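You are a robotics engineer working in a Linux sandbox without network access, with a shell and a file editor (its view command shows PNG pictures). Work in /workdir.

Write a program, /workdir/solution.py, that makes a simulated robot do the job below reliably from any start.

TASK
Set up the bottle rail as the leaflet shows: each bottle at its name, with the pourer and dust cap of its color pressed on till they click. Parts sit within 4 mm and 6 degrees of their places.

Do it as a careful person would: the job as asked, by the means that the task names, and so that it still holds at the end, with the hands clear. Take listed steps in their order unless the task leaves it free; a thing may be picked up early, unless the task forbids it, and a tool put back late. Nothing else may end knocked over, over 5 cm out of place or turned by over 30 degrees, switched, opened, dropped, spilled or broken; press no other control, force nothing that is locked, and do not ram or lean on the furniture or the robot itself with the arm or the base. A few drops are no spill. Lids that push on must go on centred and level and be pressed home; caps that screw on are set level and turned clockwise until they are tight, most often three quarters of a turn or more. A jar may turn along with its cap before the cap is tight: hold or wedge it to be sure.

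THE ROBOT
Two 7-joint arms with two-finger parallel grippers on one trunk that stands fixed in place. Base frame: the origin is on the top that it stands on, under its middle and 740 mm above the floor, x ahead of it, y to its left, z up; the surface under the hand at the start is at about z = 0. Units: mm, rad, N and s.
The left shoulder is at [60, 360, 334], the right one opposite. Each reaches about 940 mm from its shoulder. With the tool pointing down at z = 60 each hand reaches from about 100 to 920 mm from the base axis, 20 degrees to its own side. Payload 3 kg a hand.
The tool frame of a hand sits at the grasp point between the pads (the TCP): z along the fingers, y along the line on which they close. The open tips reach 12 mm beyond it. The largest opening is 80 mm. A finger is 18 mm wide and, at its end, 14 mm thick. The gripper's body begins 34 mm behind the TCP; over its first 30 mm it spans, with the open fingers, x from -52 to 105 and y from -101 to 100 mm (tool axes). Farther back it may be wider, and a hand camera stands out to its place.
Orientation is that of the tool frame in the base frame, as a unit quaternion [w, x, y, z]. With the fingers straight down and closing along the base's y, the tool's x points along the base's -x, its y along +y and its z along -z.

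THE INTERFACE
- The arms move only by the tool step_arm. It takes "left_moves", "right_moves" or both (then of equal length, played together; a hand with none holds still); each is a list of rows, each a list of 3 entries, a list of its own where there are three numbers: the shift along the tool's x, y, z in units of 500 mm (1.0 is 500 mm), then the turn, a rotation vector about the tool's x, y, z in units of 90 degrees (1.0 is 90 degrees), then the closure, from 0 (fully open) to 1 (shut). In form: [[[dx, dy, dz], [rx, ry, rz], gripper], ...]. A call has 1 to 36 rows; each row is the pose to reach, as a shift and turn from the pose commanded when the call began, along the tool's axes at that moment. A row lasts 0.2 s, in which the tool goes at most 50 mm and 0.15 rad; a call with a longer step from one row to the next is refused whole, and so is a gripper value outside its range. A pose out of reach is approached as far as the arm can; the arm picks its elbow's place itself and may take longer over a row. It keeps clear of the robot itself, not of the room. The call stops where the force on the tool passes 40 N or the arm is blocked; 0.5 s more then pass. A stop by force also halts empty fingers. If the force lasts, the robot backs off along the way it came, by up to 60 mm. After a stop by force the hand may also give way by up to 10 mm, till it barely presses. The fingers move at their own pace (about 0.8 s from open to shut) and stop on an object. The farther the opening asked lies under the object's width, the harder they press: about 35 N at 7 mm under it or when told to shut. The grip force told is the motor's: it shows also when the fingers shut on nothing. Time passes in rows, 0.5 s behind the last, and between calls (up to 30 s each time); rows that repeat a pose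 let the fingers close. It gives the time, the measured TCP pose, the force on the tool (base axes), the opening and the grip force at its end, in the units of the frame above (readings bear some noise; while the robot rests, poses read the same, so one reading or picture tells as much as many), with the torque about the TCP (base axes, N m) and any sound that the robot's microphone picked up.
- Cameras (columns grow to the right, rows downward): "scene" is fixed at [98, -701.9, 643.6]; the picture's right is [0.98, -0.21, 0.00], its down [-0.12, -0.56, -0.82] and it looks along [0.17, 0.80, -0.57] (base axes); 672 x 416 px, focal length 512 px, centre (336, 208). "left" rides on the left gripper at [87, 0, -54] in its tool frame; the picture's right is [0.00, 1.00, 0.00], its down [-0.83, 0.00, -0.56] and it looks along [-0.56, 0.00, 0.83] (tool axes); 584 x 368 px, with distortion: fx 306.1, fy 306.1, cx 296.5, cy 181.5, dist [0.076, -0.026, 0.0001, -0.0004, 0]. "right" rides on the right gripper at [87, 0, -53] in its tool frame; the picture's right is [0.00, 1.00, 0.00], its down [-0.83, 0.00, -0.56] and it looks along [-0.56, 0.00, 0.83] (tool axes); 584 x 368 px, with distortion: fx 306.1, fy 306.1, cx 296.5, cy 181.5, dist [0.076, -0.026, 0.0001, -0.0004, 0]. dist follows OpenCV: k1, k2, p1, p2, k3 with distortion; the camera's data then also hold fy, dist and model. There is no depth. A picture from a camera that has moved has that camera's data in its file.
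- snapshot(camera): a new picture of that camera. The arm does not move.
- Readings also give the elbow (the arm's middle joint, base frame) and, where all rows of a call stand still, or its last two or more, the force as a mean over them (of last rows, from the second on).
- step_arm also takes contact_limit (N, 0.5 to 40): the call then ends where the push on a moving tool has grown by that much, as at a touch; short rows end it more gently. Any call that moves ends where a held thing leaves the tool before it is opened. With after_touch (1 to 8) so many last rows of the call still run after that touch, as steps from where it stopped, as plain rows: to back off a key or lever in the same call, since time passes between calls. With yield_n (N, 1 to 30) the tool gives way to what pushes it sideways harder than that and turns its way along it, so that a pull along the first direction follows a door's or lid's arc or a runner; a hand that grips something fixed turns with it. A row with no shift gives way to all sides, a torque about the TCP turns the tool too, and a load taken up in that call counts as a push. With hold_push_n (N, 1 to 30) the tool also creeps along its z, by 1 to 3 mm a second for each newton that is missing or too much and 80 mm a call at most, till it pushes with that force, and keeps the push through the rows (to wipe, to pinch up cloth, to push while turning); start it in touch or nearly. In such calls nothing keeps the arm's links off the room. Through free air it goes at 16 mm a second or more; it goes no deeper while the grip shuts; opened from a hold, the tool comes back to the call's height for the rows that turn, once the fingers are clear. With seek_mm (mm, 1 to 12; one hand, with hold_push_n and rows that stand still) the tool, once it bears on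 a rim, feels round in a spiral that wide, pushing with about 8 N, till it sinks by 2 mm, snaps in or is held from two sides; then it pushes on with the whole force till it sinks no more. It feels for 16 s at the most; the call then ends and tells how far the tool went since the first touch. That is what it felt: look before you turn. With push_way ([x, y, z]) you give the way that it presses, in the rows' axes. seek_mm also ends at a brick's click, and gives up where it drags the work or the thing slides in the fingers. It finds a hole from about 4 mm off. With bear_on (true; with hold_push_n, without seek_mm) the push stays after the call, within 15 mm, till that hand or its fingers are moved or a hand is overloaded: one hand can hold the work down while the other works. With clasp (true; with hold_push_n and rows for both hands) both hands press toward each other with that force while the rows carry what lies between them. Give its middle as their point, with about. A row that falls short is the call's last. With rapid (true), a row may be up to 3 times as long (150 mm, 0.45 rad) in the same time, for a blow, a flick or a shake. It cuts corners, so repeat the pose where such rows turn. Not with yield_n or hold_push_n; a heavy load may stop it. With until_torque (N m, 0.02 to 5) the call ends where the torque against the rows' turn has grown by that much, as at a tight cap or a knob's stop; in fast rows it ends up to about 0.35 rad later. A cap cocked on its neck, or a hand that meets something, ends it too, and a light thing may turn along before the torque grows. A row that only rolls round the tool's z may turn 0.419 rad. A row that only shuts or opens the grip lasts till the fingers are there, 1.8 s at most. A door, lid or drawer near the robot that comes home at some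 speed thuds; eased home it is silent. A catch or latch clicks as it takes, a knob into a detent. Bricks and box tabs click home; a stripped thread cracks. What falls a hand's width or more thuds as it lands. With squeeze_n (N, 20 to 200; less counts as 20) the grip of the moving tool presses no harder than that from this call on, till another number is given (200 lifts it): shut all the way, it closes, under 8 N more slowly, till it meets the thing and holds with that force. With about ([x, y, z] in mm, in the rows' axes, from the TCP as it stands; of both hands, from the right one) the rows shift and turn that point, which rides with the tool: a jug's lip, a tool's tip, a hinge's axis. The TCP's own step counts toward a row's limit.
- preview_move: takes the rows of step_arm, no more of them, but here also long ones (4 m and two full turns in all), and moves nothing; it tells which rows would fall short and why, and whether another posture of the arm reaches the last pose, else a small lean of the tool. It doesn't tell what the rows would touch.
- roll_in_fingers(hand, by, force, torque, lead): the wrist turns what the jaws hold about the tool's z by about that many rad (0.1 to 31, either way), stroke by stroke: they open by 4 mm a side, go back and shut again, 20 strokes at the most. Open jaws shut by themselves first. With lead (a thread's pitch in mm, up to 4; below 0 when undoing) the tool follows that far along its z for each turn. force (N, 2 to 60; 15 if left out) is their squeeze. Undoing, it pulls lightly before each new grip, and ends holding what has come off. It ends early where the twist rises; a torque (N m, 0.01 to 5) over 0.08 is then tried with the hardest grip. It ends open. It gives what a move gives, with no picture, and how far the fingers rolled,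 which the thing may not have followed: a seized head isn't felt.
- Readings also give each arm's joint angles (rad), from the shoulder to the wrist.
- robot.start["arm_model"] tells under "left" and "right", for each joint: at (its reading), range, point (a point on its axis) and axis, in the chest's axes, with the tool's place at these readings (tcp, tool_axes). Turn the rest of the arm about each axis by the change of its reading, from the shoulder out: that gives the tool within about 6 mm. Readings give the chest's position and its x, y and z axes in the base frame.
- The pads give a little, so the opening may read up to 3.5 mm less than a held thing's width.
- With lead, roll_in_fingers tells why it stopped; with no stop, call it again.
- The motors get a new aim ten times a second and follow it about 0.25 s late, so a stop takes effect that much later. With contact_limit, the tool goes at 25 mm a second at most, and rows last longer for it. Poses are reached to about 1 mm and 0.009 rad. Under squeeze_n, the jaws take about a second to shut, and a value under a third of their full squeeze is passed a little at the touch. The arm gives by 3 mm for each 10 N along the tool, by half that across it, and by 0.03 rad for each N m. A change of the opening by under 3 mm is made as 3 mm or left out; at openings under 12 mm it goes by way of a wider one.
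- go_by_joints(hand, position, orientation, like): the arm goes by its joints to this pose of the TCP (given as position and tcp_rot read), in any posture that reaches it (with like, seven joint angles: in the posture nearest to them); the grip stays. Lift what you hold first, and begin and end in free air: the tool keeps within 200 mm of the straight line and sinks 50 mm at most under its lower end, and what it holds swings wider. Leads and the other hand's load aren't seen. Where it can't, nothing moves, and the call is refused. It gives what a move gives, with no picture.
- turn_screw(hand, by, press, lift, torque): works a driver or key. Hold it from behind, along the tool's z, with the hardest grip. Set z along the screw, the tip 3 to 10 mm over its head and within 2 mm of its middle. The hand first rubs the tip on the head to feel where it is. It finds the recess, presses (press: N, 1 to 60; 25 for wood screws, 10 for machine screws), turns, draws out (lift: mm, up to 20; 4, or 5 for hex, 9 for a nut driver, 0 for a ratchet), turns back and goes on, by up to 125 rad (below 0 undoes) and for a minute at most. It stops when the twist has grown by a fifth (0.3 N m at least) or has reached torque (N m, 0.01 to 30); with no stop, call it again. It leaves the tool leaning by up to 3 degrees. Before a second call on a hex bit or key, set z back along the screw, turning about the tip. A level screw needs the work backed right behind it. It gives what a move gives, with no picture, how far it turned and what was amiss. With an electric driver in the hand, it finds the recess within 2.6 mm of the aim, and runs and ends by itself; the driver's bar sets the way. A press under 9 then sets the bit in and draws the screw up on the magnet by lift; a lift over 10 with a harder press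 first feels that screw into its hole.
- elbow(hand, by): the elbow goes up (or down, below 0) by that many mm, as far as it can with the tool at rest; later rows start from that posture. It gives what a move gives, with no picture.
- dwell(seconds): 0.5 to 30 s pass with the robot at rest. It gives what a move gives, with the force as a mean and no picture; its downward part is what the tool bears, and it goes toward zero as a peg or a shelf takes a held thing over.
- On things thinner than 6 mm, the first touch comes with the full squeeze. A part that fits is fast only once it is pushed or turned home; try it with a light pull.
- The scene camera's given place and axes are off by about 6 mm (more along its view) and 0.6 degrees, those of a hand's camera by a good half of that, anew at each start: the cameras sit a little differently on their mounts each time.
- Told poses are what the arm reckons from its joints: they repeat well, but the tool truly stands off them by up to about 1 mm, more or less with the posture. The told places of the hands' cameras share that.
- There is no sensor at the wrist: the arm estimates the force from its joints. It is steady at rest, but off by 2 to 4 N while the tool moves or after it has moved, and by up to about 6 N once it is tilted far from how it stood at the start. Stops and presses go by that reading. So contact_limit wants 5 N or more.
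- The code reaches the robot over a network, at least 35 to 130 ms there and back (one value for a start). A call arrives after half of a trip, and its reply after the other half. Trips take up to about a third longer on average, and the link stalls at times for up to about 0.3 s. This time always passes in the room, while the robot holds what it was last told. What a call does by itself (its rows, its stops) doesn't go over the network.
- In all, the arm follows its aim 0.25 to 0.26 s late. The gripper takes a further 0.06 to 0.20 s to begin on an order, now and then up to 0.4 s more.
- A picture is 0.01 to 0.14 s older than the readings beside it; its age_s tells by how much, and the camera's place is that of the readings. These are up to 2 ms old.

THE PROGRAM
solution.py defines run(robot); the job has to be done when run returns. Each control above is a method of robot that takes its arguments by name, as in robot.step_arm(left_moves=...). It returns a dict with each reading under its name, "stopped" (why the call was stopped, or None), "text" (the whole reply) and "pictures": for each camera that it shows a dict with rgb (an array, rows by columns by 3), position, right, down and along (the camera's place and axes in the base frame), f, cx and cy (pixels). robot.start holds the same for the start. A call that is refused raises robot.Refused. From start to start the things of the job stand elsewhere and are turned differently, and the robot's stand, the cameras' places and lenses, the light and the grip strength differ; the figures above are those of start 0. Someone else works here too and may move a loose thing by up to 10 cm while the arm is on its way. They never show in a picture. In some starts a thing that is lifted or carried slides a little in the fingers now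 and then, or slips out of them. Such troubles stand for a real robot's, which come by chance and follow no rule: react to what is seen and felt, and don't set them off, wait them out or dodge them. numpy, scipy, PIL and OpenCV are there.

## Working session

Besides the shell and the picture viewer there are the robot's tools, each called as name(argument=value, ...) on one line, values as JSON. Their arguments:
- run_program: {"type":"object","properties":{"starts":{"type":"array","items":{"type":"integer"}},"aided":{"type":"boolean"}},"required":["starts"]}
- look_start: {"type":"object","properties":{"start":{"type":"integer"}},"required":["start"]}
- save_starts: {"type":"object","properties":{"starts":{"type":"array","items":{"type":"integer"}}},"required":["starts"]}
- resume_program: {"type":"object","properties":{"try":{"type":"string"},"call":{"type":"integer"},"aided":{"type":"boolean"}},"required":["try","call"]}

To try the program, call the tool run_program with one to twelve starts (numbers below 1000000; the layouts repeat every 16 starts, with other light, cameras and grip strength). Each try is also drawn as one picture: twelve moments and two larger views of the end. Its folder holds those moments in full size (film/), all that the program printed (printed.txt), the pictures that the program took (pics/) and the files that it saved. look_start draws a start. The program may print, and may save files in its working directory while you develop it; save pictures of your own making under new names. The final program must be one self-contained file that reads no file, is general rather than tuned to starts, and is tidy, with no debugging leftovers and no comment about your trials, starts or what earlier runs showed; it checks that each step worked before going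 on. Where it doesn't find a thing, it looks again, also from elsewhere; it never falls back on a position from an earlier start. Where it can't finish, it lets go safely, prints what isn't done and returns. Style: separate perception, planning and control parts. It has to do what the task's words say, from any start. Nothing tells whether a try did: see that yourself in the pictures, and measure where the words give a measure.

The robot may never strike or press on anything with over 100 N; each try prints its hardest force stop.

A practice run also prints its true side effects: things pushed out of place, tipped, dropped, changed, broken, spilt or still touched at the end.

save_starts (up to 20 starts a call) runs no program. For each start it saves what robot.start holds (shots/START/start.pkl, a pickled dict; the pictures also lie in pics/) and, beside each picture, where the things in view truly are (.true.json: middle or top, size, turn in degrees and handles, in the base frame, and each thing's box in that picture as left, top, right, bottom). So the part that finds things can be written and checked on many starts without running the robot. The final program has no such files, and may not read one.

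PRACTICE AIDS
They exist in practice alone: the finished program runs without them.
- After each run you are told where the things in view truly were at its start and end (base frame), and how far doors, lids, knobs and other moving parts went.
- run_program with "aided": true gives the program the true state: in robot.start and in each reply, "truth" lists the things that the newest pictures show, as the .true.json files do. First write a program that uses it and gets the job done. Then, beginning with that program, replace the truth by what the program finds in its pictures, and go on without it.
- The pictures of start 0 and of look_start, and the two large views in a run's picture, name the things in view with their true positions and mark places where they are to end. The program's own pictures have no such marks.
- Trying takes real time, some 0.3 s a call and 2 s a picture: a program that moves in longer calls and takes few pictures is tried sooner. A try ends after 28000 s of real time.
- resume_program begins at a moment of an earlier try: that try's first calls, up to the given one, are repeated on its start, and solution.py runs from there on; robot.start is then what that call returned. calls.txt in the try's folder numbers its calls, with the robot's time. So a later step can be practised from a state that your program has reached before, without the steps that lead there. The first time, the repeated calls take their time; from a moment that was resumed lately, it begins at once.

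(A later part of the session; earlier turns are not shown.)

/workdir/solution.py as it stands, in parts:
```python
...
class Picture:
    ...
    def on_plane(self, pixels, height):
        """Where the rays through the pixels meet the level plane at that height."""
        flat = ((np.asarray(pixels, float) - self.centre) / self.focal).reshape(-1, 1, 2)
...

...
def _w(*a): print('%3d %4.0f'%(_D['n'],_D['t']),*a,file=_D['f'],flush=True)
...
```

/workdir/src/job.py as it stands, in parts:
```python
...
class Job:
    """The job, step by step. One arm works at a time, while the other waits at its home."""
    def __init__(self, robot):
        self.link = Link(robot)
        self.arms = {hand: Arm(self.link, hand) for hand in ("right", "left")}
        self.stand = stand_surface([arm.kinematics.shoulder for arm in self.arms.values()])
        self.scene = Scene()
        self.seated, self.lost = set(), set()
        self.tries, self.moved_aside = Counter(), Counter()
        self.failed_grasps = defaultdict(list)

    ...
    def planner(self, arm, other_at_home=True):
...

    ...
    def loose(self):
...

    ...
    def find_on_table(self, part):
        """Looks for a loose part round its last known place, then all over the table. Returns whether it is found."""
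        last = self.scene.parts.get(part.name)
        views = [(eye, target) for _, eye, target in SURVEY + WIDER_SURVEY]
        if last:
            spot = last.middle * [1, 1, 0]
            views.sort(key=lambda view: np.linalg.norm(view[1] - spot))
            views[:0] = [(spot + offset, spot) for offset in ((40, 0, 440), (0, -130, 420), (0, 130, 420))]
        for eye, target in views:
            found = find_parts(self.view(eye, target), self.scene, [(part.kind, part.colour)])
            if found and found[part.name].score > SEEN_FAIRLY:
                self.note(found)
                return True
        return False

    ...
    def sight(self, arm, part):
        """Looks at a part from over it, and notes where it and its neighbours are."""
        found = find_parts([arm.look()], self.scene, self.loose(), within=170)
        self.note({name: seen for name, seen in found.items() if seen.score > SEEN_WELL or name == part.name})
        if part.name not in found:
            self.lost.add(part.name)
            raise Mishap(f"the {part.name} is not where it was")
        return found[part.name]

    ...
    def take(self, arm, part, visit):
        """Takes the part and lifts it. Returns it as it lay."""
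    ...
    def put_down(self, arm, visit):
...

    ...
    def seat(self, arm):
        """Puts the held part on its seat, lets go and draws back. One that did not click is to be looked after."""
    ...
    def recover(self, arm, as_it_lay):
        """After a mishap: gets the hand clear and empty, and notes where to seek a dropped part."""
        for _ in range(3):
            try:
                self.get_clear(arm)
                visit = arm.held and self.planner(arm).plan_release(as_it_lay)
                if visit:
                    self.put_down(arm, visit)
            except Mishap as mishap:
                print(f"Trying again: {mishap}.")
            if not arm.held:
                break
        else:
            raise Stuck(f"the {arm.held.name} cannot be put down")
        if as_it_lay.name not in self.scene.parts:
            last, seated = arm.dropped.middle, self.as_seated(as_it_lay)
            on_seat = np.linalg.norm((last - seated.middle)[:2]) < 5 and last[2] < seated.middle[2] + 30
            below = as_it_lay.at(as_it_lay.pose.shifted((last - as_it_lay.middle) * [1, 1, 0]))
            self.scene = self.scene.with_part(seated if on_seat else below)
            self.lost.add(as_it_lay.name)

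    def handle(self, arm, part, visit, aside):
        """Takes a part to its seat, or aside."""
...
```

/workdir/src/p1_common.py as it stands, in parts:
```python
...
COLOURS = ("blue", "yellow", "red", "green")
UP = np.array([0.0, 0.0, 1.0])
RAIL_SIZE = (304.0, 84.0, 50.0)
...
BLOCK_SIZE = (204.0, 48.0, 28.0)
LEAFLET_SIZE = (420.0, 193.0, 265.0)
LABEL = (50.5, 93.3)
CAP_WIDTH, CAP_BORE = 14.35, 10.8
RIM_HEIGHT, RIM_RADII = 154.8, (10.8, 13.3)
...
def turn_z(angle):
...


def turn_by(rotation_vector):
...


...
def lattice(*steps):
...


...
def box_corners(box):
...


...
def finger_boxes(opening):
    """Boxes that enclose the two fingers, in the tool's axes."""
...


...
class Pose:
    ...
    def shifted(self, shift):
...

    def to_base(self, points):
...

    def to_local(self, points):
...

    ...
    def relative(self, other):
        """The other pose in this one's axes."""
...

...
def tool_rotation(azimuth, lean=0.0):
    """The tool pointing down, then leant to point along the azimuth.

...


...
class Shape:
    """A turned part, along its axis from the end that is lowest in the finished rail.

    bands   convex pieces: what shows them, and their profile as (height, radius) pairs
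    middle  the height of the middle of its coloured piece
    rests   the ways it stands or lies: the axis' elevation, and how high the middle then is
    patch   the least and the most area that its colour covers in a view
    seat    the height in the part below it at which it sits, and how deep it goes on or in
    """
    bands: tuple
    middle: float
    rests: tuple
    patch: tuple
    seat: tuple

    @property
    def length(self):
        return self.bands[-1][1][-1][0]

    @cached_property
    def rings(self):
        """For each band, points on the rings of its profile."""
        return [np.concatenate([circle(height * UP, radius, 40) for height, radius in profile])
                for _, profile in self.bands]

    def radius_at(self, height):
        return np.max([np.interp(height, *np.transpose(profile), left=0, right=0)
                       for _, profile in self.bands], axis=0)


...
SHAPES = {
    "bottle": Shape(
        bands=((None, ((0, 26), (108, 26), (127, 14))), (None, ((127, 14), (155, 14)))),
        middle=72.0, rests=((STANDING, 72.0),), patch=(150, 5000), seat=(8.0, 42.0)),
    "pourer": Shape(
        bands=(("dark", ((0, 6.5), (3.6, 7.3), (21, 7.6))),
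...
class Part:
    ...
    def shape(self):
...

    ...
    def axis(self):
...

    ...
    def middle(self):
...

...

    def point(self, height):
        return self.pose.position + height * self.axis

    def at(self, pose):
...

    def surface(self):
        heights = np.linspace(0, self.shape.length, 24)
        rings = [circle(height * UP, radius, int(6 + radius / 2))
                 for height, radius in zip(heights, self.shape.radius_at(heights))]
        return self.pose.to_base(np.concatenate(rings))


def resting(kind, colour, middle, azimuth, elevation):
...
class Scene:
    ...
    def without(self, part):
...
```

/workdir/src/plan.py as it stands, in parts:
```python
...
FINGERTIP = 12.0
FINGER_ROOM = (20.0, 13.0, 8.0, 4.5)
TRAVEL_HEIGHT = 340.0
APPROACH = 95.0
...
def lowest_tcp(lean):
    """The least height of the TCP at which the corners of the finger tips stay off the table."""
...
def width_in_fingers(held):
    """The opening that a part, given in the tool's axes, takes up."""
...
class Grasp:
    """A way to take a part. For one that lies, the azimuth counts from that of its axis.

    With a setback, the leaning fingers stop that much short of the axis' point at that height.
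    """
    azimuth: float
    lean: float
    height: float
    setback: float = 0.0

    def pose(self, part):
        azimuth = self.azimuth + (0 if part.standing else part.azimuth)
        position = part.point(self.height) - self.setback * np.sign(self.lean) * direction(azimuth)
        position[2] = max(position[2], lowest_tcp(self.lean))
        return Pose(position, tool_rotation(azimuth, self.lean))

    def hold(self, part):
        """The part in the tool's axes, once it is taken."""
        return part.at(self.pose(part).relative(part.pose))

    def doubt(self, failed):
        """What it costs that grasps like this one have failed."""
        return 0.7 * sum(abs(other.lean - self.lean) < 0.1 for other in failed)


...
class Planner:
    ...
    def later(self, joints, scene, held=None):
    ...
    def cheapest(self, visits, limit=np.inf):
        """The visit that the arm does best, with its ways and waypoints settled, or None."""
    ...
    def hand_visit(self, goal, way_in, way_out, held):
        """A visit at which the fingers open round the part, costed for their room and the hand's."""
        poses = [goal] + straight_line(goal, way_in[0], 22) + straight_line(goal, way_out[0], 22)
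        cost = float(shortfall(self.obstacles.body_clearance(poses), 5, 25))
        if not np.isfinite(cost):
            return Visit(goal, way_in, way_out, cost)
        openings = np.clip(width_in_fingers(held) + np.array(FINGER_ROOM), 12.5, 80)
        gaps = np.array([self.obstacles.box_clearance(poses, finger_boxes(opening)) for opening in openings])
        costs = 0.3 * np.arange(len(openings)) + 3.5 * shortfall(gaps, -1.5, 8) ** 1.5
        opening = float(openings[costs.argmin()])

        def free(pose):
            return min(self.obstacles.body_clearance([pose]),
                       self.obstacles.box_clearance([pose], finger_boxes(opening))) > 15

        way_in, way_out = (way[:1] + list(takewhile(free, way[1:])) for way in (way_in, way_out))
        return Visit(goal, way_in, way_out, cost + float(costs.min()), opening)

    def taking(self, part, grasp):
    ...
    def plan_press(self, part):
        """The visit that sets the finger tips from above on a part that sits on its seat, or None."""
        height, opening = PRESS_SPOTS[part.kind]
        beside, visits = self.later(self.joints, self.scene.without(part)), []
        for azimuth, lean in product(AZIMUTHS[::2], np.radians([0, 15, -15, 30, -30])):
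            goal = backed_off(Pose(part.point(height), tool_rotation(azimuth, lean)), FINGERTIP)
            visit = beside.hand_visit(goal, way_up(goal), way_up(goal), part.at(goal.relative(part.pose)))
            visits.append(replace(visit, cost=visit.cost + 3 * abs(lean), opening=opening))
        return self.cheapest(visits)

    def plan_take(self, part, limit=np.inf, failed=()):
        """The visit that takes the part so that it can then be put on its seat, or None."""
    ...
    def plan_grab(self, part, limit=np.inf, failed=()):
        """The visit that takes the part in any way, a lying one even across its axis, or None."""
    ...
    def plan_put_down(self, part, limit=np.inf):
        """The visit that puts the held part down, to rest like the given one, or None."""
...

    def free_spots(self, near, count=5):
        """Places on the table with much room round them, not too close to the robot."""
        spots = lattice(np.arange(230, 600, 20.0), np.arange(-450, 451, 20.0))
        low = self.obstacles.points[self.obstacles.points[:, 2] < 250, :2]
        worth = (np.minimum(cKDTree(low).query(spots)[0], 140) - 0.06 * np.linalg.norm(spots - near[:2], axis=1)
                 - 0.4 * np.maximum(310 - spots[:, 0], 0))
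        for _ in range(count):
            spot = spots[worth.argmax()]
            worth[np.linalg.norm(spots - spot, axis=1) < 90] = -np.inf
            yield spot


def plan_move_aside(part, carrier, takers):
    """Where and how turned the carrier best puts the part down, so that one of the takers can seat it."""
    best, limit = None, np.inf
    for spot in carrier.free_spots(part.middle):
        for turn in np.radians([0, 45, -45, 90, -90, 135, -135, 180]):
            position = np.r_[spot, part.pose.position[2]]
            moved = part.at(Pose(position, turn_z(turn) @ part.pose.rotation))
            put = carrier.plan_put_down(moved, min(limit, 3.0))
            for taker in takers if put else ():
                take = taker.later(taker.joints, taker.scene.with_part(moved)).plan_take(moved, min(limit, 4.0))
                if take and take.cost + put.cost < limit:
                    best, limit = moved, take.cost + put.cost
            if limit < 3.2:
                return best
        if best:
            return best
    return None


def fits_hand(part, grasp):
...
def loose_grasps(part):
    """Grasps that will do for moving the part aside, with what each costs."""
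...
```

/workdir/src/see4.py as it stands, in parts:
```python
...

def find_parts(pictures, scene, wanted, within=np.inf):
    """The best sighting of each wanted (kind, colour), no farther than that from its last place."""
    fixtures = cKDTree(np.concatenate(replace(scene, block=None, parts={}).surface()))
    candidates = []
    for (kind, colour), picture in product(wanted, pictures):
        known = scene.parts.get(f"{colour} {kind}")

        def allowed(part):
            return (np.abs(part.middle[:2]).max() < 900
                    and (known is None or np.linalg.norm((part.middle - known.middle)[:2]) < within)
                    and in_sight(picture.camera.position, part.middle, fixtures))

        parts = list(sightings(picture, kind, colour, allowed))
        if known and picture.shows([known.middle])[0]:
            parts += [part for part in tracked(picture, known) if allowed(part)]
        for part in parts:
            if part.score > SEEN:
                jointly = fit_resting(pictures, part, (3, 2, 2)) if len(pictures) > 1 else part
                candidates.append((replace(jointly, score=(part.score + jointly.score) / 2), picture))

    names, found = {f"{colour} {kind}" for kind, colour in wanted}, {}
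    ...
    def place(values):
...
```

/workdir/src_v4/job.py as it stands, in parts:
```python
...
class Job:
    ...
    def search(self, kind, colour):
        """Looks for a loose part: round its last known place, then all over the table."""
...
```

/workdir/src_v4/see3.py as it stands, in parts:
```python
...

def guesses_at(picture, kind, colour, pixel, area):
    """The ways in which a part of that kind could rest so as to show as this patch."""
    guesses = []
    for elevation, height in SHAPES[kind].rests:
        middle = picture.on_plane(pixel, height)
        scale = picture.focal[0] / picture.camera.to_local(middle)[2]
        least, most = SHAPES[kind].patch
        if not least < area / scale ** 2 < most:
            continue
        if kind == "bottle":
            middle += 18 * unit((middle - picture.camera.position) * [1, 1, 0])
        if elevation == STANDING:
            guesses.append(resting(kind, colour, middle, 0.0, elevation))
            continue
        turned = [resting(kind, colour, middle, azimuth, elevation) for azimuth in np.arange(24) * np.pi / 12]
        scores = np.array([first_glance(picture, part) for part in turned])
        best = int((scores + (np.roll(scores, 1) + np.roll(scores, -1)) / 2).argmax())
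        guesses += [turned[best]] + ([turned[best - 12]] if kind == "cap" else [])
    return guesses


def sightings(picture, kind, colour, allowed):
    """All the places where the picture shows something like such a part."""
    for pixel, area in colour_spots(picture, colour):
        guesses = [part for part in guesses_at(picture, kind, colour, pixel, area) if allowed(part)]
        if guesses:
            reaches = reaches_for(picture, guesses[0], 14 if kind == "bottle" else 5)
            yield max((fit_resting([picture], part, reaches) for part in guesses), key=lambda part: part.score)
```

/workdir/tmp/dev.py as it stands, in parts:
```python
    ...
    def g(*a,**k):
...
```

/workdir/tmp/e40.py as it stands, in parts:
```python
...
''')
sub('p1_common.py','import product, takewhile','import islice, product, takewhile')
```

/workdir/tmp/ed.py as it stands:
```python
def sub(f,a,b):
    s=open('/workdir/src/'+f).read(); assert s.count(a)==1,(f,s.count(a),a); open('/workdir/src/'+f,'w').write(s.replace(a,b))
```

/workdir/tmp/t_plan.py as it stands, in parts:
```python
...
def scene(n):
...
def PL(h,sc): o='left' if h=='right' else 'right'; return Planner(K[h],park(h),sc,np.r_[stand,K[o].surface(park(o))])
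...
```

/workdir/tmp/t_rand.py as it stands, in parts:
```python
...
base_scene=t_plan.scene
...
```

```bash
cd /workdir/tmp && export OMP_NUM_THREADS=1 OPENBLAS_NUM_THREADS=1 && cat > e43.py <<'EOF'
from ed import sub
sub('plan.py','''    def free_spots(self, near, count=5):
        """Places on the table with much room round them, not too close to the robot."""''','''    def free_spots(self, near, count=10):
        """Places on the table with much room round them, in reach and not too close to the robot."""''')
sub('plan.py','''                 - 0.4 * np.maximum(310 - spots[:, 0], 0))''','''                 - 0.4 * np.maximum(310 - spots[:, 0], 0)
                 - np.maximum(np.linalg.norm(spots - self.kinematics.shoulder[:2], axis=1) - 730, 0))''')
sub('plan.py','''    With a setback, the leaning fingers stop that much short of the axis' point at that height.
    """''','''    With a setback, the leaning fingers stop that much short of the axis' point at that height.
    With a roll, the hand is tipped sideways, to keep its wide body off something tall.
    """''')
sub('plan.py','''    setback: float = 0.0

''','''    setback: float = 0.0
    roll: float = 0.0

''')
sub('plan.py','''        position[2] = max(position[2], lowest_tcp(self.lean))
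        return Pose(position, tool_rotation(azimuth, self.lean))
''','''        rotation, lowest = tool_rotation(azimuth, self.lean), lowest_tcp(self.lean)
        if self.roll:
            rotation = rotation @ turn_by([self.roll, 0.0, 0.0])
            width = width_in_fingers(part.at(Pose(position, rotation).relative(part.pose)))
            corners = np.concatenate([box_corners(box) for box in finger_boxes(width + TIGHT_ROOM[0])])
            lowest = 1.4 - (corners @ rotation[2]).min()
        upward = UP - rotation[2, 1] * rotation[:, 1]
        return Pose(position + upward / upward[2] * max(lowest - position[2], 0.0), rotation)
''')
sub('plan.py','''FINGER_ROOM = (20.0, 13.0, 8.0, 4.5)
''','''# By how much the fingers open wider than the part; less on a hand that is tipped sideways over the table.
FINGER_ROOM, TIGHT_ROOM = (20.0, 13.0, 8.0, 4.5), (7.0, 4.5)
''')
sub('plan.py','''        openings = np.clip(width_in_fingers(held) + np.array(FINGER_ROOM), 12.5, 80)
''','''        tipped = abs(goal.rotation[2, 1]) > 0.1 and goal.position[2] < 40
        openings = np.clip(width_in_fingers(held) + np.array(TIGHT_ROOM if tipped else FINGER_ROOM), 12.5, 80)
''')
sub('plan.py','''        beside, visits = self.later(self.joints, self.scene.without(part)), []
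        for cost, grasp in loose_grasps(part):
            cost += grasp.doubt(failed)
            if cost < limit and fits_hand(part, grasp):
                visit = beside.taking(part, grasp)
                visits.append(replace(visit, cost=visit.cost + cost))
        return self.cheapest(visits, limit)
''','''        beside = self.later(self.joints, self.scene.without(part))
        for grasps in (loose_grasps(part), rolled_grasps(part)):
            visits = []
            for cost, grasp in grasps:
                cost += grasp.doubt(failed)
                if cost < limit and fits_hand(part, grasp):
                    visit = beside.taking(part, grasp)
                    visits.append(replace(visit, cost=visit.cost + cost))
            best = self.cheapest(visits, limit)
            if best:
                return best
        return None
''')
s=open('/workdir/src/plan.py').read().rstrip('\n')+'''


def rolled_grasps(part):
    """The last resort for a lying pourer: grasps with the hand tipped sideways that still reach round it."""
    if part.kind == "pourer" and not part.standing:
        for (cost, grasp), roll in product(loose_grasps(part), np.radians([12, -12, 20, -20])):
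            grasp = replace(grasp, roll=roll)
            depth = grasp.hold(part).point(grasp.height)[2]
            if depth < 7.5:
                yield cost + 2.0 + 2 * abs(roll) + 0.1 * depth, grasp
'''
open('/workdir/src/plan.py','w').write(s)
EOF
python3 e43.py; cat > t_roll.py <<'EOF'
from t_aside import *
def job(a):
    d,ang,elev=a
    sc=t_rand.base_scene(7)
    for c in COLOURS: p=sc.parts[c+' bottle']; sc.parts[p.name]=p.at(Pose(sc.seat(p),np.eye(3)))
    L=sc.leaflet; yaw=np.arctan2(L.rotation[1,0],L.rotation[0,0])
    el,h=SHAPES['pourer'].rests[elev]
    p=resting('pourer','yellow',L.to_base([60,-LEAFLET_SIZE[1]/2-d,h]),yaw+np.radians(ang),el); sc.parts[p.name]=p
    t=time.time(); G=[(v.cost,h,v) for h in K for v in [PL(h,sc).plan_grab(p)] if v]
    if not G: return '%s %s NONE %.0fs'%(a,p.middle.round(),time.time()-t)
    _,h,v=min(G); g=v.grasp
    return '%s %s %s az%.0f lean%.0f roll%.0f h%d depth %.1f open %.0f c%.1f %.0fs'%(a,p.middle.round(),h,*np.degrees([g.azimuth,g.lean,g.roll]),g.height,g.hold(p).point(g.height)[2],v.opening,v.cost,time.time()-t)
from multiprocessing import Pool
for s in Pool(2).imap(job,[(d,a,e) for d in (45,55,70) for a in (0,20,160) for e in (1,2)]): print(s,flush=True)
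EOF
timeout 570 python3 t_roll.py
```

```text
(45, 0, 1) [445. -95.  16.] NONE 18s
(45, 0, 2) [445. -95.  15.] NONE 15s
(45, 20, 1) [445. -95.  16.] NONE 17s
(45, 20, 2) [445. -95.  15.] NONE 12s
(45, 160, 1) [445. -95.  16.] left az165 lean-20 roll-20 h38 depth 5.1 open 40 c5.8 21s
(45, 160, 2) [445. -95.  15.] left az150 lean-20 roll-12 h30 depth 6.2 open 41 c6.0 13s
(55, 0, 1) [435. -96.  16.] left az330 lean-20 roll-12 h30 depth 4.5 open 48 c7.4 16s
(55, 0, 2) [435. -96.  15.] left az330 lean-20 roll-12 h30 depth 6.2 open 43 c8.2 12s
(55, 20, 1) [435. -96.  16.] NONE 18s
(55, 20, 2) [435. -96.  15.] NONE 12s
(55, 160, 1) [435. -96.  16.] right az165 lean0 roll-20 h30 depth 7.2 open 38 c5.2 20s
(55, 160, 2) [435. -96.  15.] right az330 lean0 roll12 h30 depth 5.7 open 41 c5.7 14s
(70, 0, 1) [420. -98.  16.] left az330 lean0 roll-12 h30 depth 3.2 open 41 c7.9 20s
(70, 0, 2) [420. -98.  15.] left az330 lean0 roll-12 h30 depth 5.7 open 41 c8.3 12s
(70, 20, 1) [420. -98.  16.] NONE 16s
(70, 20, 2) [420. -98.  15.] NONE 12s
(70, 160, 1) [420. -98.  16.] right az330 lean0 roll0 h30 depth 0.0 open 54 c2.8 3s
(70, 160, 2) [420. -98.  15.] right az330 lean0 roll0 h30 depth 0.8 open 54 c2.9 3s
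```

```bash
cd /workdir/tmp && export OMP_NUM_THREADS=1 OPENBLAS_NUM_THREADS=1 && python3 - <<'EOF'
s=open('t_roll.py').read()
s=s.replace("    L=sc.leaflet;","    sc.parts={n:p for n,p in sc.parts.items() if p.kind=='bottle'}\n    L=sc.leaflet;").replace("[60,-LEAF","[int(sys.argv[1]),-LEAF").replace("for d in (45,55,70) for a in (0,20,160) for e in (1,2)","for d in (50,60,75) for a in (0,20,45,135,160,180) for e in (1,)")
open('t_roll.py','w').write(s)
EOF
timeout 570 python3 t_roll.py 60; python3 - <<'EOF'
from t_plan import *
def fill(size): return lattice(np.linspace(-.5,.5,90),np.linspace(-.5,.5,40),[0])*size
for n in range(16):
    sc=scene(n); T=cKDTree(sc.leaflet.to_base(fill(LEAFLET_SIZE))[:,:2])
    for p in sc.parts.values():
        d=T.query(p.middle[:2])[0]
        if p.kind=='pourer' and not p.standing and d<110: print(n,p.name,round(d),'in leaflet axes',sc.leaflet.to_local(p.middle).round(),'axis',sc.leaflet.rotation.T@p.axis.round(2))
EOF
```

```text
(50, 0, 1) [440. -95.  16.] NONE 16s
(50, 20, 1) [440. -95.  16.] right az210 lean-35 roll0 h30 depth -0.0 open 39 c6.6 3s
(50, 45, 1) [440. -95.  16.] left az15 lean12 roll0 h30 depth -0.0 open 52 c2.3 3s
(50, 135, 1) [440. -95.  16.] right az330 lean0 roll0 h30 depth 0.0 open 54 c2.3 3s
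(50, 160, 1) [440. -95.  16.] right az345 lean0 roll20 h30 depth 7.2 open 38 c5.4 14s
(50, 180, 1) [440. -95.  16.] left az150 lean-20 roll-20 h38 depth 5.9 open 47 c6.3 15s
(60, 0, 1) [430. -97.  16.] left az330 lean-20 roll-12 h30 depth 4.5 open 48 c7.1 15s
(60, 20, 1) [430. -97.  16.] left az30 lean20 roll0 h51 depth 0.0 open 65 c6.5 2s
(60, 45, 1) [430. -97.  16.] right az30 lean0 roll0 h30 depth 0.0 open 54 c1.8 3s
(60, 135, 1) [430. -97.  16.] right az330 lean0 roll0 h30 depth 0.0 open 54 c1.8 3s
(60, 160, 1) [430. -97.  16.] left az150 lean-20 roll0 h30 depth 0.0 open 54 c2.8 3s
(60, 180, 1) [430. -97.  16.] left az180 lean0 roll-20 h51 depth 0.0 open 22 c5.4 16s
(75, 0, 1) [415. -98.  16.] left az330 lean0 roll-12 h30 depth 3.2 open 41 c7.5 19s
(75, 20, 1) [415. -98.  16.] NONE 18s
(75, 45, 1) [415. -98.  16.] right az30 lean0 roll0 h51 depth 0.0 open 67 c3.2 4s
(75, 135, 1) [415. -98.  16.] right az345 lean0 roll0 h30 depth 0.0 open 52 c1.1 4s
(75, 160, 1) [415. -98.  16.] left az165 lean-20 roll0 h38 depth 0.0 open 55 c2.3 3s
(75, 180, 1) [415. -98.  16.] left az150 lean-20 roll0 h51 depth 0.0 open 65 c4.3 3s
1 yellow pourer 78 in leaflet axes [ 104. -174.   17.] axis [ 0.05279334 -0.93872939  0.34      ]
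1 green pourer 52 in leaflet axes [ 202. -149.   17.] axis [ 0.1227507  -0.93628642  0.34      ]
3 red pourer 92 in leaflet axes [302. -61.  17.] axis [0.92529835 0.16680216 0.34      ]
6 red pourer 76 in leaflet axes [286. -55.  17.] axis [ 0.89850639 -0.25997358  0.34      ]
7 yellow pourer 66 in leaflet axes [ -28. -163.   17.] axis [-0.01408387 -0.93525486  0.34      ]
8 blue pourer 96 in leaflet axes [ 290. -150.   14.] axis [-0.7896121 -0.6065581 -0.03     ]
11 yellow pourer 51 in leaflet axes [ 212. -147.   17.] axis [-0.01711756 -0.93589903  0.34      ]
13 red pourer 66 in leaflet axes [275. -90.  17.] axis [0.80583469 0.48283584 0.34      ]
15 blue pourer 101 in leaflet axes [311. -94.  17.] axis [ 0.88 -0.32  0.34]
```

```bash
cd /workdir && python3 - <<'EOF'
import glob,re
n=0
for f in sorted(glob.glob('runs/0[12]*_*/dev.txt')):
    L=open(f).read().split('\n'); n+=1
    for i,l in enumerate(L):
        if 'MISHAP' in l and 'slipped' in l:
            name=l.split('the ')[1].split(' slipped')[0]; col=name.split()[0]
            prev=[m for m in L[:i] if re.search(r' (st|gj) [lr]',m)][-1]
            k=[j for j in range(i) if 'take_hold' in L[j]][-1]
            nxt=[m for m in L[i:] if 'truth moved' in m and (col+' '+name.split()[1].replace('cap','dust') in m or 'bottle' in name and 'bottle' in m)]
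            print(f.split('/')[1],name,'calls since grip',int(l.split()[0])-int(L[k].split()[0]),re.sub(r' \[[- 0-9.]{30,}\] ?',' ',prev)[9:110],'|',nxt[0].split(')')[1][-60:] if nxt else '')
print(n)
EOF
grep -l "slipped" runs/025*/printed.txt | xargs grep -H slipped
```

```text
019_start53 blue pourer calls since grip 3   gj l [ 264. -106.  158.] dq 0.34 dt 2.4 off 1.33  STOP stopped (left hand): the held thing left the | blue pourer [334.0, -305.0, 19.0] -> [316.0, -77.0, 19.0] 70
019_start53 yellow cap calls since grip 17   st l 4 8.0 [285.4, 43.4, 212.4] F [-0.6, 4.3, 1.2] w 11.1 0.2  STOP stopped in row 3 (left hand): t | ellow dust cap [278.0, 57.0, 224.0] -> [236.0, 48.0, 66.0] 0
019_start61 green cap calls since grip 2   st l 10  [284.8, -237.7, 248.0] F [0.0, 0.2, -2.4] w 11.2 0.1  | reen dust cap [279.0, -8.0, 219.0] -> [279.0, -8.0, 199.0] 0
022_start53 red pourer calls since grip 2   st r 9  [475.4, -297.9, 143.1] F [-2.0, -0.6, -0.6] w 0.0 12.3  STOP stopped in row 6 (right hand): | red pourer [473.0, -318.0, 19.0] -> [476.0, -294.0, 15.0] 92
022_start53 yellow cap calls since grip 9   gj l [324. 279. 111.] dq 0.45 dt 1.5 off 0.04  | llow dust cap [163.0, -110.0, 8.0] -> [385.0, 640.0, 8.0] 93
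022_start55 yellow bottle calls since grip 2   st l 8  [563.4, 287.2, 235.9] F [0.2, 1.0, -0.3] w 0.0 25.5  STOP stopped in row 4 (left hand): the | d rum bottle [242.0, 113.0, 134.0] -> [243.0, 113.0, 86.0] 0
024_start63 blue cap calls since grip 10   st r 3  [163.8, 194.2, 243.1] F [0.8, 0.3, 0.2] w 11.4 0.1  HEARD thud |  blue dust cap [91.0, 50.0, 8.0] -> [325.0, 349.0, 8.0] 93
027_start67 blue cap calls since grip 4   st l 10  [331.2, -229.0, 248.5] F [-1.0, -1.6, -0.9] w 9.7 0.1  | ue dust cap [265.0, 284.0, 220.0] -> [265.0, 285.0, 200.0] 0
27
runs/025_start72/printed.txt:Trying again: the green cap slipped out of the fingers.
runs/025_start72/printed.txt:Trying again: the yellow cap slipped out of the fingers.
```

```bash
cd /workdir/tmp && export OMP_NUM_THREADS=1 OPENBLAS_NUM_THREADS=1 && cat > e44.py <<'EOF'
from ed import sub
sub('p1_common.py','''LEAFLET_SIZE = (420.0, 193.0, 265.0)
''','''LEAFLET_SIZE = (420.0, 193.0, 265.0)
LEVELS = (0.0, BLOCK_SIZE[2], RAIL_SIZE[2])
''')
sub('p1_common.py','''    def point(self, height):
''','''    @property
    def level(self):
        """The height of what it rests on: the table, the drying block or the rail."""
        lowest = max(min(self.point(0)[2], self.point(self.shape.length)[2]), 0.0)
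        return max(level for level in LEVELS if level < lowest + 3)

    def point(self, height):
''')
sub('p1_common.py','''    def surface(self):
        """Points all over the things."""''','''    def bears(self, part):
        """Whether there is something under the part, at its level."""
        return part.level == 0 or any(
            pose and size[2] == part.level and (2 * np.abs(pose.to_local(part.middle)) < size)[:2].all()
            for pose, size in ((self.block, BLOCK_SIZE), (self.rail, RAIL_SIZE)))

    def surface(self):
        """Points all over the things."""''')
sub('see3.py','''def guesses_at(picture, kind, colour, pixel, area):
    """The ways in which a part of that kind could rest so as to show as this patch."""
    guesses = []
    for elevation, height in SHAPES[kind].rests:
        middle = picture.on_plane(pixel, height)
''','''def guesses_at(picture, kind, colour, pixel, area, levels):
    """The ways in which a part of that kind could rest at these levels so as to show as this patch."""
    guesses = []
    for (elevation, height), level in product(SHAPES[kind].rests, levels):
        middle = picture.on_plane(pixel, level + height)
''')
sub('see3.py','''def sightings(picture, kind, colour, allowed):''','''def sightings(picture, kind, colour, levels, allowed):''')
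sub('see3.py','''guesses_at(picture, kind, colour, pixel, area) if''','''guesses_at(picture, kind, colour, pixel, area, levels) if''')
sub('see4.py','''def find_parts(pictures, scene, wanted, within=np.inf):
    """The best sighting of each wanted (kind, colour), no farther than that from its last place."""
''','''def find_parts(pictures, scene, wanted, within=np.inf, fallen=()):
    """The best sighting of each wanted (kind, colour), no farther than that from its last place.

    The parts named in fallen may have landed on the block or the rail.
    """
''')
sub('see4.py','''        known = scene.parts.get(f"{colour} {kind}")
''','''        known = scene.parts.get(f"{colour} {kind}")
        levels = LEVELS if f"{colour} {kind}" in fallen and kind != "bottle" else LEVELS[:1]
''')
sub('see4.py','''(np.abs(part.middle[:2]).max() < 900
''','''(np.abs(part.middle[:2]).max() < 900 and scene.bears(part)
''')
sub('see4.py','sightings(picture, kind, colour, allowed)','sightings(picture, kind, colour, levels, allowed)')
sub('plan.py','''max(lowest - position[2], 0.0), rotation)''','''max(part.level + lowest - position[2], 0.0), rotation)''')
sub('plan.py','''np.r_[spot, part.pose.position[2]]''','''np.r_[spot, part.pose.position[2] - part.level]''')
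sub('job.py','''self.seated, self.lost = set(), set()''','''self.seated, self.lost, self.fallen = set(), set(), set()''')
sub('job.py','''[(part.kind, part.colour)])''','''[(part.kind, part.colour)], fallen=self.fallen)''')
sub('job.py','''self.loose(), within=170)''','''self.loose(), within=170, fallen=self.fallen)''')
sub('job.py','''            self.lost.add(as_it_lay.name)
''','''            self.lost.add(as_it_lay.name)
            self.fallen.add(as_it_lay.name)
''')
EOF
python3 e44.py; cat > hack_fall.py <<'EOF'

# ---- test hack: leave a pourer lying on the block, a cap on the rail, and force rolled grasps
_seat=Job.seat; _did=set()
_loose=loose_grasps
def _hack_handle(self,arm,part,visit,aside):
    spot=None
    if part.kind=='pourer' and not part.standing and 'roll' not in _did:
        _did.add('roll'); pl=self.planner(arm); beside=pl.later(pl.joints,self.scene.without(part))
        G=[(c,g) for c,g in rolled_grasps(part) if abs(g.roll)>0.3 and fits_hand(part,g)]
        v=pl.cheapest([replace(t,cost=t.cost+c) for c,g in G for t in [beside.taking(part,g)]])
        _w('HACK rolled',v and v.grasp,v and v.opening)
        if v: return _handle(self,arm,part,v,True)
    if part.kind=='pourer' and not part.standing and 'block' not in _did: spot='block'
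    if part.kind=='cap' and not part.standing and 'rail' not in _did and not aside: spot='rail'
    if not spot: return _handle(self,arm,part,visit,aside)
    try: lay=self.take(arm,part,visit)
    except Mishap: self.recover(arm,part); return
    best=None
    fx=self.scene.block if spot=='block' else self.scene.rail
    places=[(x,y,28) for x in (-88,-50,0,50,88) for y in (0,)] if spot=='block' else [(x,y,50) for x in (-74,0,74) for y in (-29,29)]
    for P in places:
        for t in np.radians(np.arange(0,360,30)):
            R=turn_z(t)@lay.pose.rotation; m=fx.to_base(P)+lay.middle[2]*UP
            moved=lay.at(Pose(m-lay.shape.middle*R[:,2],R))
            if not all(self.scene.bears(lay.at(moved.pose.shifted(s*moved.axis*[1,1,0]))) for s in ((-28,8) if spot=='block' else (-12,12))): continue
            if min(cKDTree(q.surface()).query(moved.surface())[0].min() for q in self.scene.parts.values())<3: continue
            v=self.planner(arm).plan_put_down(moved)
            if v and (not best or v.cost<best.cost): best=v
    _w('HACK leave on',spot,best and best.goal.position.round())
    if not best: self.seat(arm); return
    _did.add(spot); self.put_down(arm,best)
    self.scene=self.scene.without(lay); self.recover(arm,lay)
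_handle=Job.handle; Job.handle=_hack_handle
EOF
cd .. && ./build.sh dev && cat tmp/hack_fall.py >> solution.py; awk 'length>120' src/*.py
```

```text
(no output)
```

run_program(starts=[72,76,71,74], aided=true)

```text
start 72: the program crashed; ended at 664 s after 388 calls; force stops 0; side effects: sr cap blue is still touched; picture: runs/028_start72/film.png
truly, at the start (base frame, mm): bottle rail middle [276.0, 17.0, 25.0], turned -90.0 degrees; small light rum bottle middle [361.0, 373.0, 78.0], turned 17.0 degrees; small gold rum bottle middle [468.0, 155.0, 78.0], turned 23.0 degrees; small dark rum bottle middle [173.0, 220.0, 78.0], turned 162.0 degrees; small lime juice bottle middle [577.0, 352.0, 78.0], turned -85.0 degrees; blue pourer middle [473.0, -228.0, 14.0], turned 30.0 degrees; blue dust cap middle [318.0, -338.0, 8.0], turned 174.0 degrees; yellow pourer middle [385.0, -156.0, 42.0], turned -70.0 degrees; red pourer middle [487.0, -284.0, 14.0], turned -9.0 degrees; red dust cap middle [395.0, -82.0, 8.0], turned -146.0 degrees; green pourer middle [402.0, -203.0, 42.0], turned -70.0 degrees; green dust cap middle [210.0, -314.0, 8.0], turned -165.0 degrees; leaflet middle [647.0, 45.0, 133.0], turned -94.0 degrees; drying block middle [410.0, -226.0, 14.0], turned -70.0 degrees
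truly, at the end (base frame, mm): bottle rail middle [276.0, 17.0, 25.0], turned -90.0 degrees; small dark rum bottle middle [275.0, -21.0, 86.0], turned -66.0 degrees; small lime juice bottle middle [277.0, -92.0, 86.0], turned -122.0 degrees; blue dust cap middle [346.0, -312.0, 97.0], turned 101.0 degrees; red pourer middle [275.0, -21.0, 177.0], turned 9.0 degrees; green pourer middle [277.0, -92.0, 177.0], turned -93.0 degrees; green dust cap middle [210.0, -314.0, 8.0], turned -165.0 degrees; drying block middle [410.0, -226.0, 14.0], turned -70.0 degrees
The blue bottle is in place.
The yellow bottle is in place.
The green bottle is in place.
The red bottle is in place.
The green pourer is in place.
The yellow pourer is in place.
Trying again: the blue pourer lies otherwise than planned.
The red pourer is in place.
Trying again: the blue pourer cannot be put on as it is held.
The blue pourer is in place.
Trying again: the blue cap cannot be put on as it is held.
Traceback (most recent call last):
  File "solution.py", line 2329, in run
    try: _run(robot)
         ~~~~^^^^^^^
  File "solution.py", line 2250, in run
    job.set_all(kind)
    ~~~~~~~~~~~^^^^^^
  File "solution.py", line 2225, in set_all
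    self.set_next(kind)
    ~~~~~~~~~~~~~^^^^^^
  File "solution.py", line 2212, in set_next
    choice = self.choose([self.scene.parts[name] for name in names])
                          ~~~~~~~~~~~~~~~~^^^^^^
KeyError: 'blue cap'

start 76: the program ran to its end; ended at 1033 s after 572 calls; force stops 0; side effects: none; picture: runs/028_start76/film.png
truly, at the start (base frame, mm): bottle rail middle [352.0, 130.0, 25.0], turned 144.0 degrees; small light rum bottle middle [199.0, 433.0, 78.0], turned -117.0 degrees; small gold rum bottle middle [615.0, 342.0, 78.0], turned 64.0 degrees; small dark rum bottle middle [370.0, 389.0, 78.0], turned -154.0 degrees; small lime juice bottle middle [526.0, 429.0, 78.0], turned -1.0 degrees; blue pourer middle [362.0, -218.0, 42.0], turned -103.0 degrees; blue dust cap middle [146.0, -238.0, 8.0], turned 37.0 degrees; yellow pourer middle [384.0, -121.0, 42.0], turned -103.0 degrees; yellow dust cap middle [154.0, -116.0, 8.0], turned 53.0 degrees; red pourer middle [460.0, -319.0, 19.0], turned -136.0 degrees; red dust cap middle [268.0, -98.0, 8.0], turned -174.0 degrees; green pourer middle [373.0, -169.0, 42.0], turned -103.0 degrees; green dust cap middle [280.0, -261.0, 8.0], turned 37.0 degrees; leaflet middle [641.0, 26.0, 133.0], turned -83.0 degrees; drying block middle [367.0, -194.0, 14.0], turned -103.0 degrees
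truly, at the end (base frame, mm): bottle rail middle [352.0, 130.0, 25.0], turned 144.0 degrees; small light rum bottle middle [441.0, 64.0, 86.0], turned 143.0 degrees; small gold rum bottle middle [383.0, 109.0, 86.0], turned 27.0 degrees; small dark rum bottle middle [323.0, 153.0, 86.0], turned 119.0 degrees; small lime juice bottle middle [263.0, 195.0, 86.0], turned -103.0 degrees; blue pourer middle [441.0, 64.0, 177.0], turned -152.0 degrees; blue dust cap middle [441.0, 64.0, 199.0], turned -137.0 degrees; yellow pourer middle [383.0, 109.0, 177.0], turned -96.0 degrees; yellow dust cap middle [336.0, 106.0, 58.0], turned 152.0 degrees; red pourer middle [323.0, 153.0, 177.0], turned 53.0 degrees; red dust cap middle [323.0, 153.0, 199.0], turned 73.0 degrees; green pourer middle [263.0, 195.0, 177.0], turned 166.0 degrees; green dust cap middle [263.0, 195.0, 199.0], turned 18.0 degrees
The yellow bottle is in place.
The red bottle is in place.
The green bottle is in place.
The blue bottle is in place.
The yellow pourer is in place.
The green pourer is in place.
The blue pourer is in place.
The red pourer is in place.
Trying again: the red cap has moved.
Trying again: the red cap slipped out of the fingers.
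The red cap is in place.
The green cap is in place.
The blue cap is in place.
Trying again: the fingers met something before the yellow cap.
Trying again: the fingers met something before the yellow cap.
Trying again: the yellow cap slipped out of the fingers.
Trying again: no arm can get at the remaining caps.
Not done: yellow cap.

start 71: the program ran to its end; ended at 910 s after 515 calls; force stops 0; side effects: none; picture: runs/028_start71/film.png
truly, at the start (base frame, mm): bottle rail middle [280.0, 112.0, 25.0], turned 0.0 degrees; small light rum bottle middle [357.0, 304.0, 78.0], turned -89.0 degrees; small gold rum bottle middle [564.0, 287.0, 78.0], turned -40.0 degrees; small dark rum bottle middle [195.0, 232.0, 78.0], turned -146.0 degrees; small lime juice bottle middle [319.0, 448.0, 78.0], turned -90.0 degrees; blue pourer middle [385.0, -225.0, 42.0], turned -90.0 degrees; blue dust cap middle [308.0, -213.0, 8.0], turned 20.0 degrees; yellow pourer middle [407.0, -11.0, 19.0], turned 6.0 degrees; yellow dust cap middle [197.0, -117.0, 8.0], turned -10.0 degrees; red pourer middle [234.0, -346.0, 19.0], turned -176.0 degrees; red dust cap middle [254.0, -7.0, 8.0], turned 53.0 degrees; green pourer middle [385.0, -175.0, 42.0], turned -90.0 degrees; green dust cap middle [116.0, -178.0, 8.0], turned -92.0 degrees; leaflet middle [578.0, -18.0, 133.0], turned -83.0 degrees; drying block middle [385.0, -200.0, 14.0], turned -90.0 degrees
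truly, at the end (base frame, mm): bottle rail middle [280.0, 112.0, 25.0], turned 0.0 degrees; small light rum bottle middle [170.0, 110.0, 86.0], turned -38.0 degrees; small gold rum bottle middle [243.0, 111.0, 86.0], turned 160.0 degrees; small dark rum bottle middle [317.0, 112.0, 86.0], turned -164.0 degrees; small lime juice bottle middle [392.0, 114.0, 86.0], turned -120.0 degrees; blue pourer middle [170.0, 110.0, 177.0], turned -39.0 degrees; blue dust cap middle [170.0, 110.0, 199.0], turned -72.0 degrees; yellow pourer middle [243.0, 111.0, 177.0], turned -97.0 degrees; yellow dust cap middle [243.0, 111.0, 199.0], turned -101.0 degrees; red pourer middle [317.0, 112.0, 177.0], turned -90.0 degrees; red dust cap middle [317.0, 112.0, 199.0], turned -13.0 degrees; green pourer middle [392.0, 114.0, 177.0], turned -69.0 degrees; green dust cap middle [392.0, 114.0, 199.0], turned -67.0 degrees
The blue bottle is in place.
The red bottle is in place.
The green bottle is in place.
The yellow bottle is in place.
The blue pourer is in place.
The green pourer is in place.
Trying again: the red pourer lies otherwise than planned.
The red pourer is in place.
The yellow pourer is in place.
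The yellow cap is in place.
The blue cap is in place.
The green cap is in place.
The red cap is in place.
The bottle rail is set up.

start 74: the program ran to its end; ended at 780 s after 453 calls; force stops 0; side effects: none; picture: runs/028_start74/film.png
truly, at the start (base frame, mm): bottle rail middle [309.0, 84.0, 25.0], turned 171.0 degrees; small light rum bottle middle [210.0, 387.0, 78.0], turned -45.0 degrees; small gold rum bottle middle [334.0, 245.0, 78.0], turned 25.0 degrees; small dark rum bottle middle [404.0, 386.0, 78.0], turned 102.0 degrees; small lime juice bottle middle [433.0, 489.0, 78.0], turned 33.0 degrees; blue pourer middle [390.0, -190.0, 42.0], turned -77.0 degrees; blue dust cap middle [105.0, -176.0, 8.0], turned 11.0 degrees; yellow pourer middle [366.0, -93.0, 42.0], turned -77.0 degrees; yellow dust cap middle [191.0, -197.0, 8.0], turned 79.0 degrees; red pourer middle [304.0, -325.0, 19.0], turned -120.0 degrees; red dust cap middle [200.0, -86.0, 8.0], turned 15.0 degrees; green pourer middle [378.0, -142.0, 42.0], turned -77.0 degrees; green dust cap middle [245.0, -132.0, 8.0], turned 136.0 degrees; leaflet middle [624.0, 79.0, 133.0], turned -82.0 degrees; drying block middle [384.0, -166.0, 14.0], turned -77.0 degrees
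truly, at the end (base frame, mm): bottle rail middle [309.0, 84.0, 25.0], turned 171.0 degrees; small light rum bottle middle [419.0, 69.0, 86.0], turned -114.0 degrees; small gold rum bottle middle [347.0, 78.0, 86.0], turned 16.0 degrees; small dark rum bottle middle [273.0, 88.0, 86.0], turned 63.0 degrees; small lime juice bottle middle [200.0, 102.0, 86.0], turned -87.0 degrees; blue pourer middle [419.0, 69.0, 177.0], turned -65.0 degrees; blue dust cap middle [419.0, 69.0, 199.0], turned 84.0 degrees; yellow pourer middle [347.0, 78.0, 177.0], turned -35.0 degrees; yellow dust cap middle [347.0, 78.0, 199.0], turned 73.0 degrees; red pourer middle [273.0, 88.0, 177.0], turned -40.0 degrees; red dust cap middle [273.0, 88.0, 199.0], turned -85.0 degrees; green pourer middle [200.0, 102.0, 177.0], turned -14.0 degrees; green dust cap middle [200.0, 102.0, 199.0], turned -112.0 degrees
The yellow bottle is in place.
The red bottle is in place.
The green bottle is in place.
The blue bottle is in place.
The blue pourer is in place.
The yellow pourer is in place.
The green pourer is in place.
The red pourer is in place.
The red cap is in place.
The yellow cap is in place.
The green cap is in place.
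The blue cap is in place.
The bottle rail is set up.
```

```bash
cd /workdir && for r in 72 76 71 74; do echo "## $r"; grep -E "HACK|MISHAP|thud|aside" runs/028_start$r/dev.txt | cut -c1-200 | sed -E 's/np.float64//g; s/([0-9]\.[0-9]{2})[0-9]+/\1/g; s/ \[[- 0-9.]{30,}\] ?/ /'; done
```

```text
## 72
==== choose left red pourer [ 486. -293.   15.] aside az 150 lean 0 h 30 open 47 cost 2.7 cpu 18
213  344 HACK rolled None None
226  381 HACK leave on block [ 428. -270.   44.]
242  438 MISHAP the blue pourer lies otherwise than planned
288  516 MISHAP the blue pourer cannot be put on as it is held
347  618 MISHAP the blue cap has moved
368  650 HACK leave on rail None
368  650 MISHAP a move was refused: it found no way there; nothing moved
368  650 MISHAP a move was refused: it found no way there; nothing moved
368  650 MISHAP a move was refused: it found no way there; nothing moved
370  655 MISHAP a move was refused: it found no way there; nothing moved
370  655 MISHAP a move was refused: it found no way there; nothing moved
370  655 MISHAP a move was refused: it found no way there; nothing moved
372  658 MISHAP a move was refused: it found no way there; nothing moved
372  658 MISHAP a move was refused: it found no way there; nothing moved
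372  658 MISHAP a move was refused: it found no way there; nothing moved
374  660 MISHAP a move was refused: it found no way there; nothing moved
374  660 MISHAP a move was refused: it found no way there; nothing moved
374  660 MISHAP a move was refused: it found no way there; nothing moved
376  664 MISHAP the blue cap cannot be put on as it is held
## 76
192  334 HACK rolled Grasp(azimuth=(0.0), lean=(0.0), height=38, setback=0.0, roll=(-0.34)) 38.75
204  372 plan_move_aside [ 535. -321.   16.]
279  514 HACK leave on block [ 387. -105.   46.]
335  602 HACK leave on rail [333. 102.  66.]
335  602 MISHAP a move was refused: it found no way there; nothing moved
355  645 MISHAP the red cap has moved
376  684 MISHAP the red cap slipped out of the fingers
==== choose left blue cap [ 144. -240.    8.] aside az 180 lean 20 h 16 open 37 cost 1.4 cpu 7
466  827 plan_move_aside [402. 339.   8.]
515  915 MISHAP the fingers met something before the yellow cap
531  950 MISHAP the fingers met something before the yellow cap
552  984 MISHAP the yellow cap slipped out of the fingers
563 1014 MISHAP no arm can get at the remaining caps
## 71
219  368 HACK rolled Grasp(azimuth=(0.0), lean=(-0.61), height=30, setback=0.0, roll=(0.34)) 40.35
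232  397 plan_move_aside [ 334. -459.   16.]
249  428 HACK leave on block [ 385. -149.   46.]
249  428 MISHAP a move was refused: it found no way there; nothing moved
265  467 MISHAP the red pourer lies otherwise than planned
==== choose right yellow pourer [414. -12.  17.] aside az 30 lean -20 h 38 open 62 cost 3.0 cpu 6
311  538 plan_move_aside [370. 294.  17.]
363  642 HACK leave on rail None
399  703 HACK leave on rail None
433  756 HACK leave on rail None
==== choose left red cap [254.  -7.   8.] aside az 180 lean -35 h 16 open 35 cost 0.9 cpu 6
467  811 plan_move_aside [295. 308.   8.]
486  868 HACK leave on rail None
## 74
234  399 HACK rolled Grasp(azimuth=(0.0), lean=(-0.34), height=38, setback=0.0, roll=(-0.34)) 43.28
248  433 plan_move_aside [ 331. -375.   16.]
265  469 HACK leave on block [ 411. -255.   48.]
321  560 HACK leave on rail None
354  620 HACK leave on rail None
387  676 HACK leave on rail None
424  733 HACK leave on rail None
```

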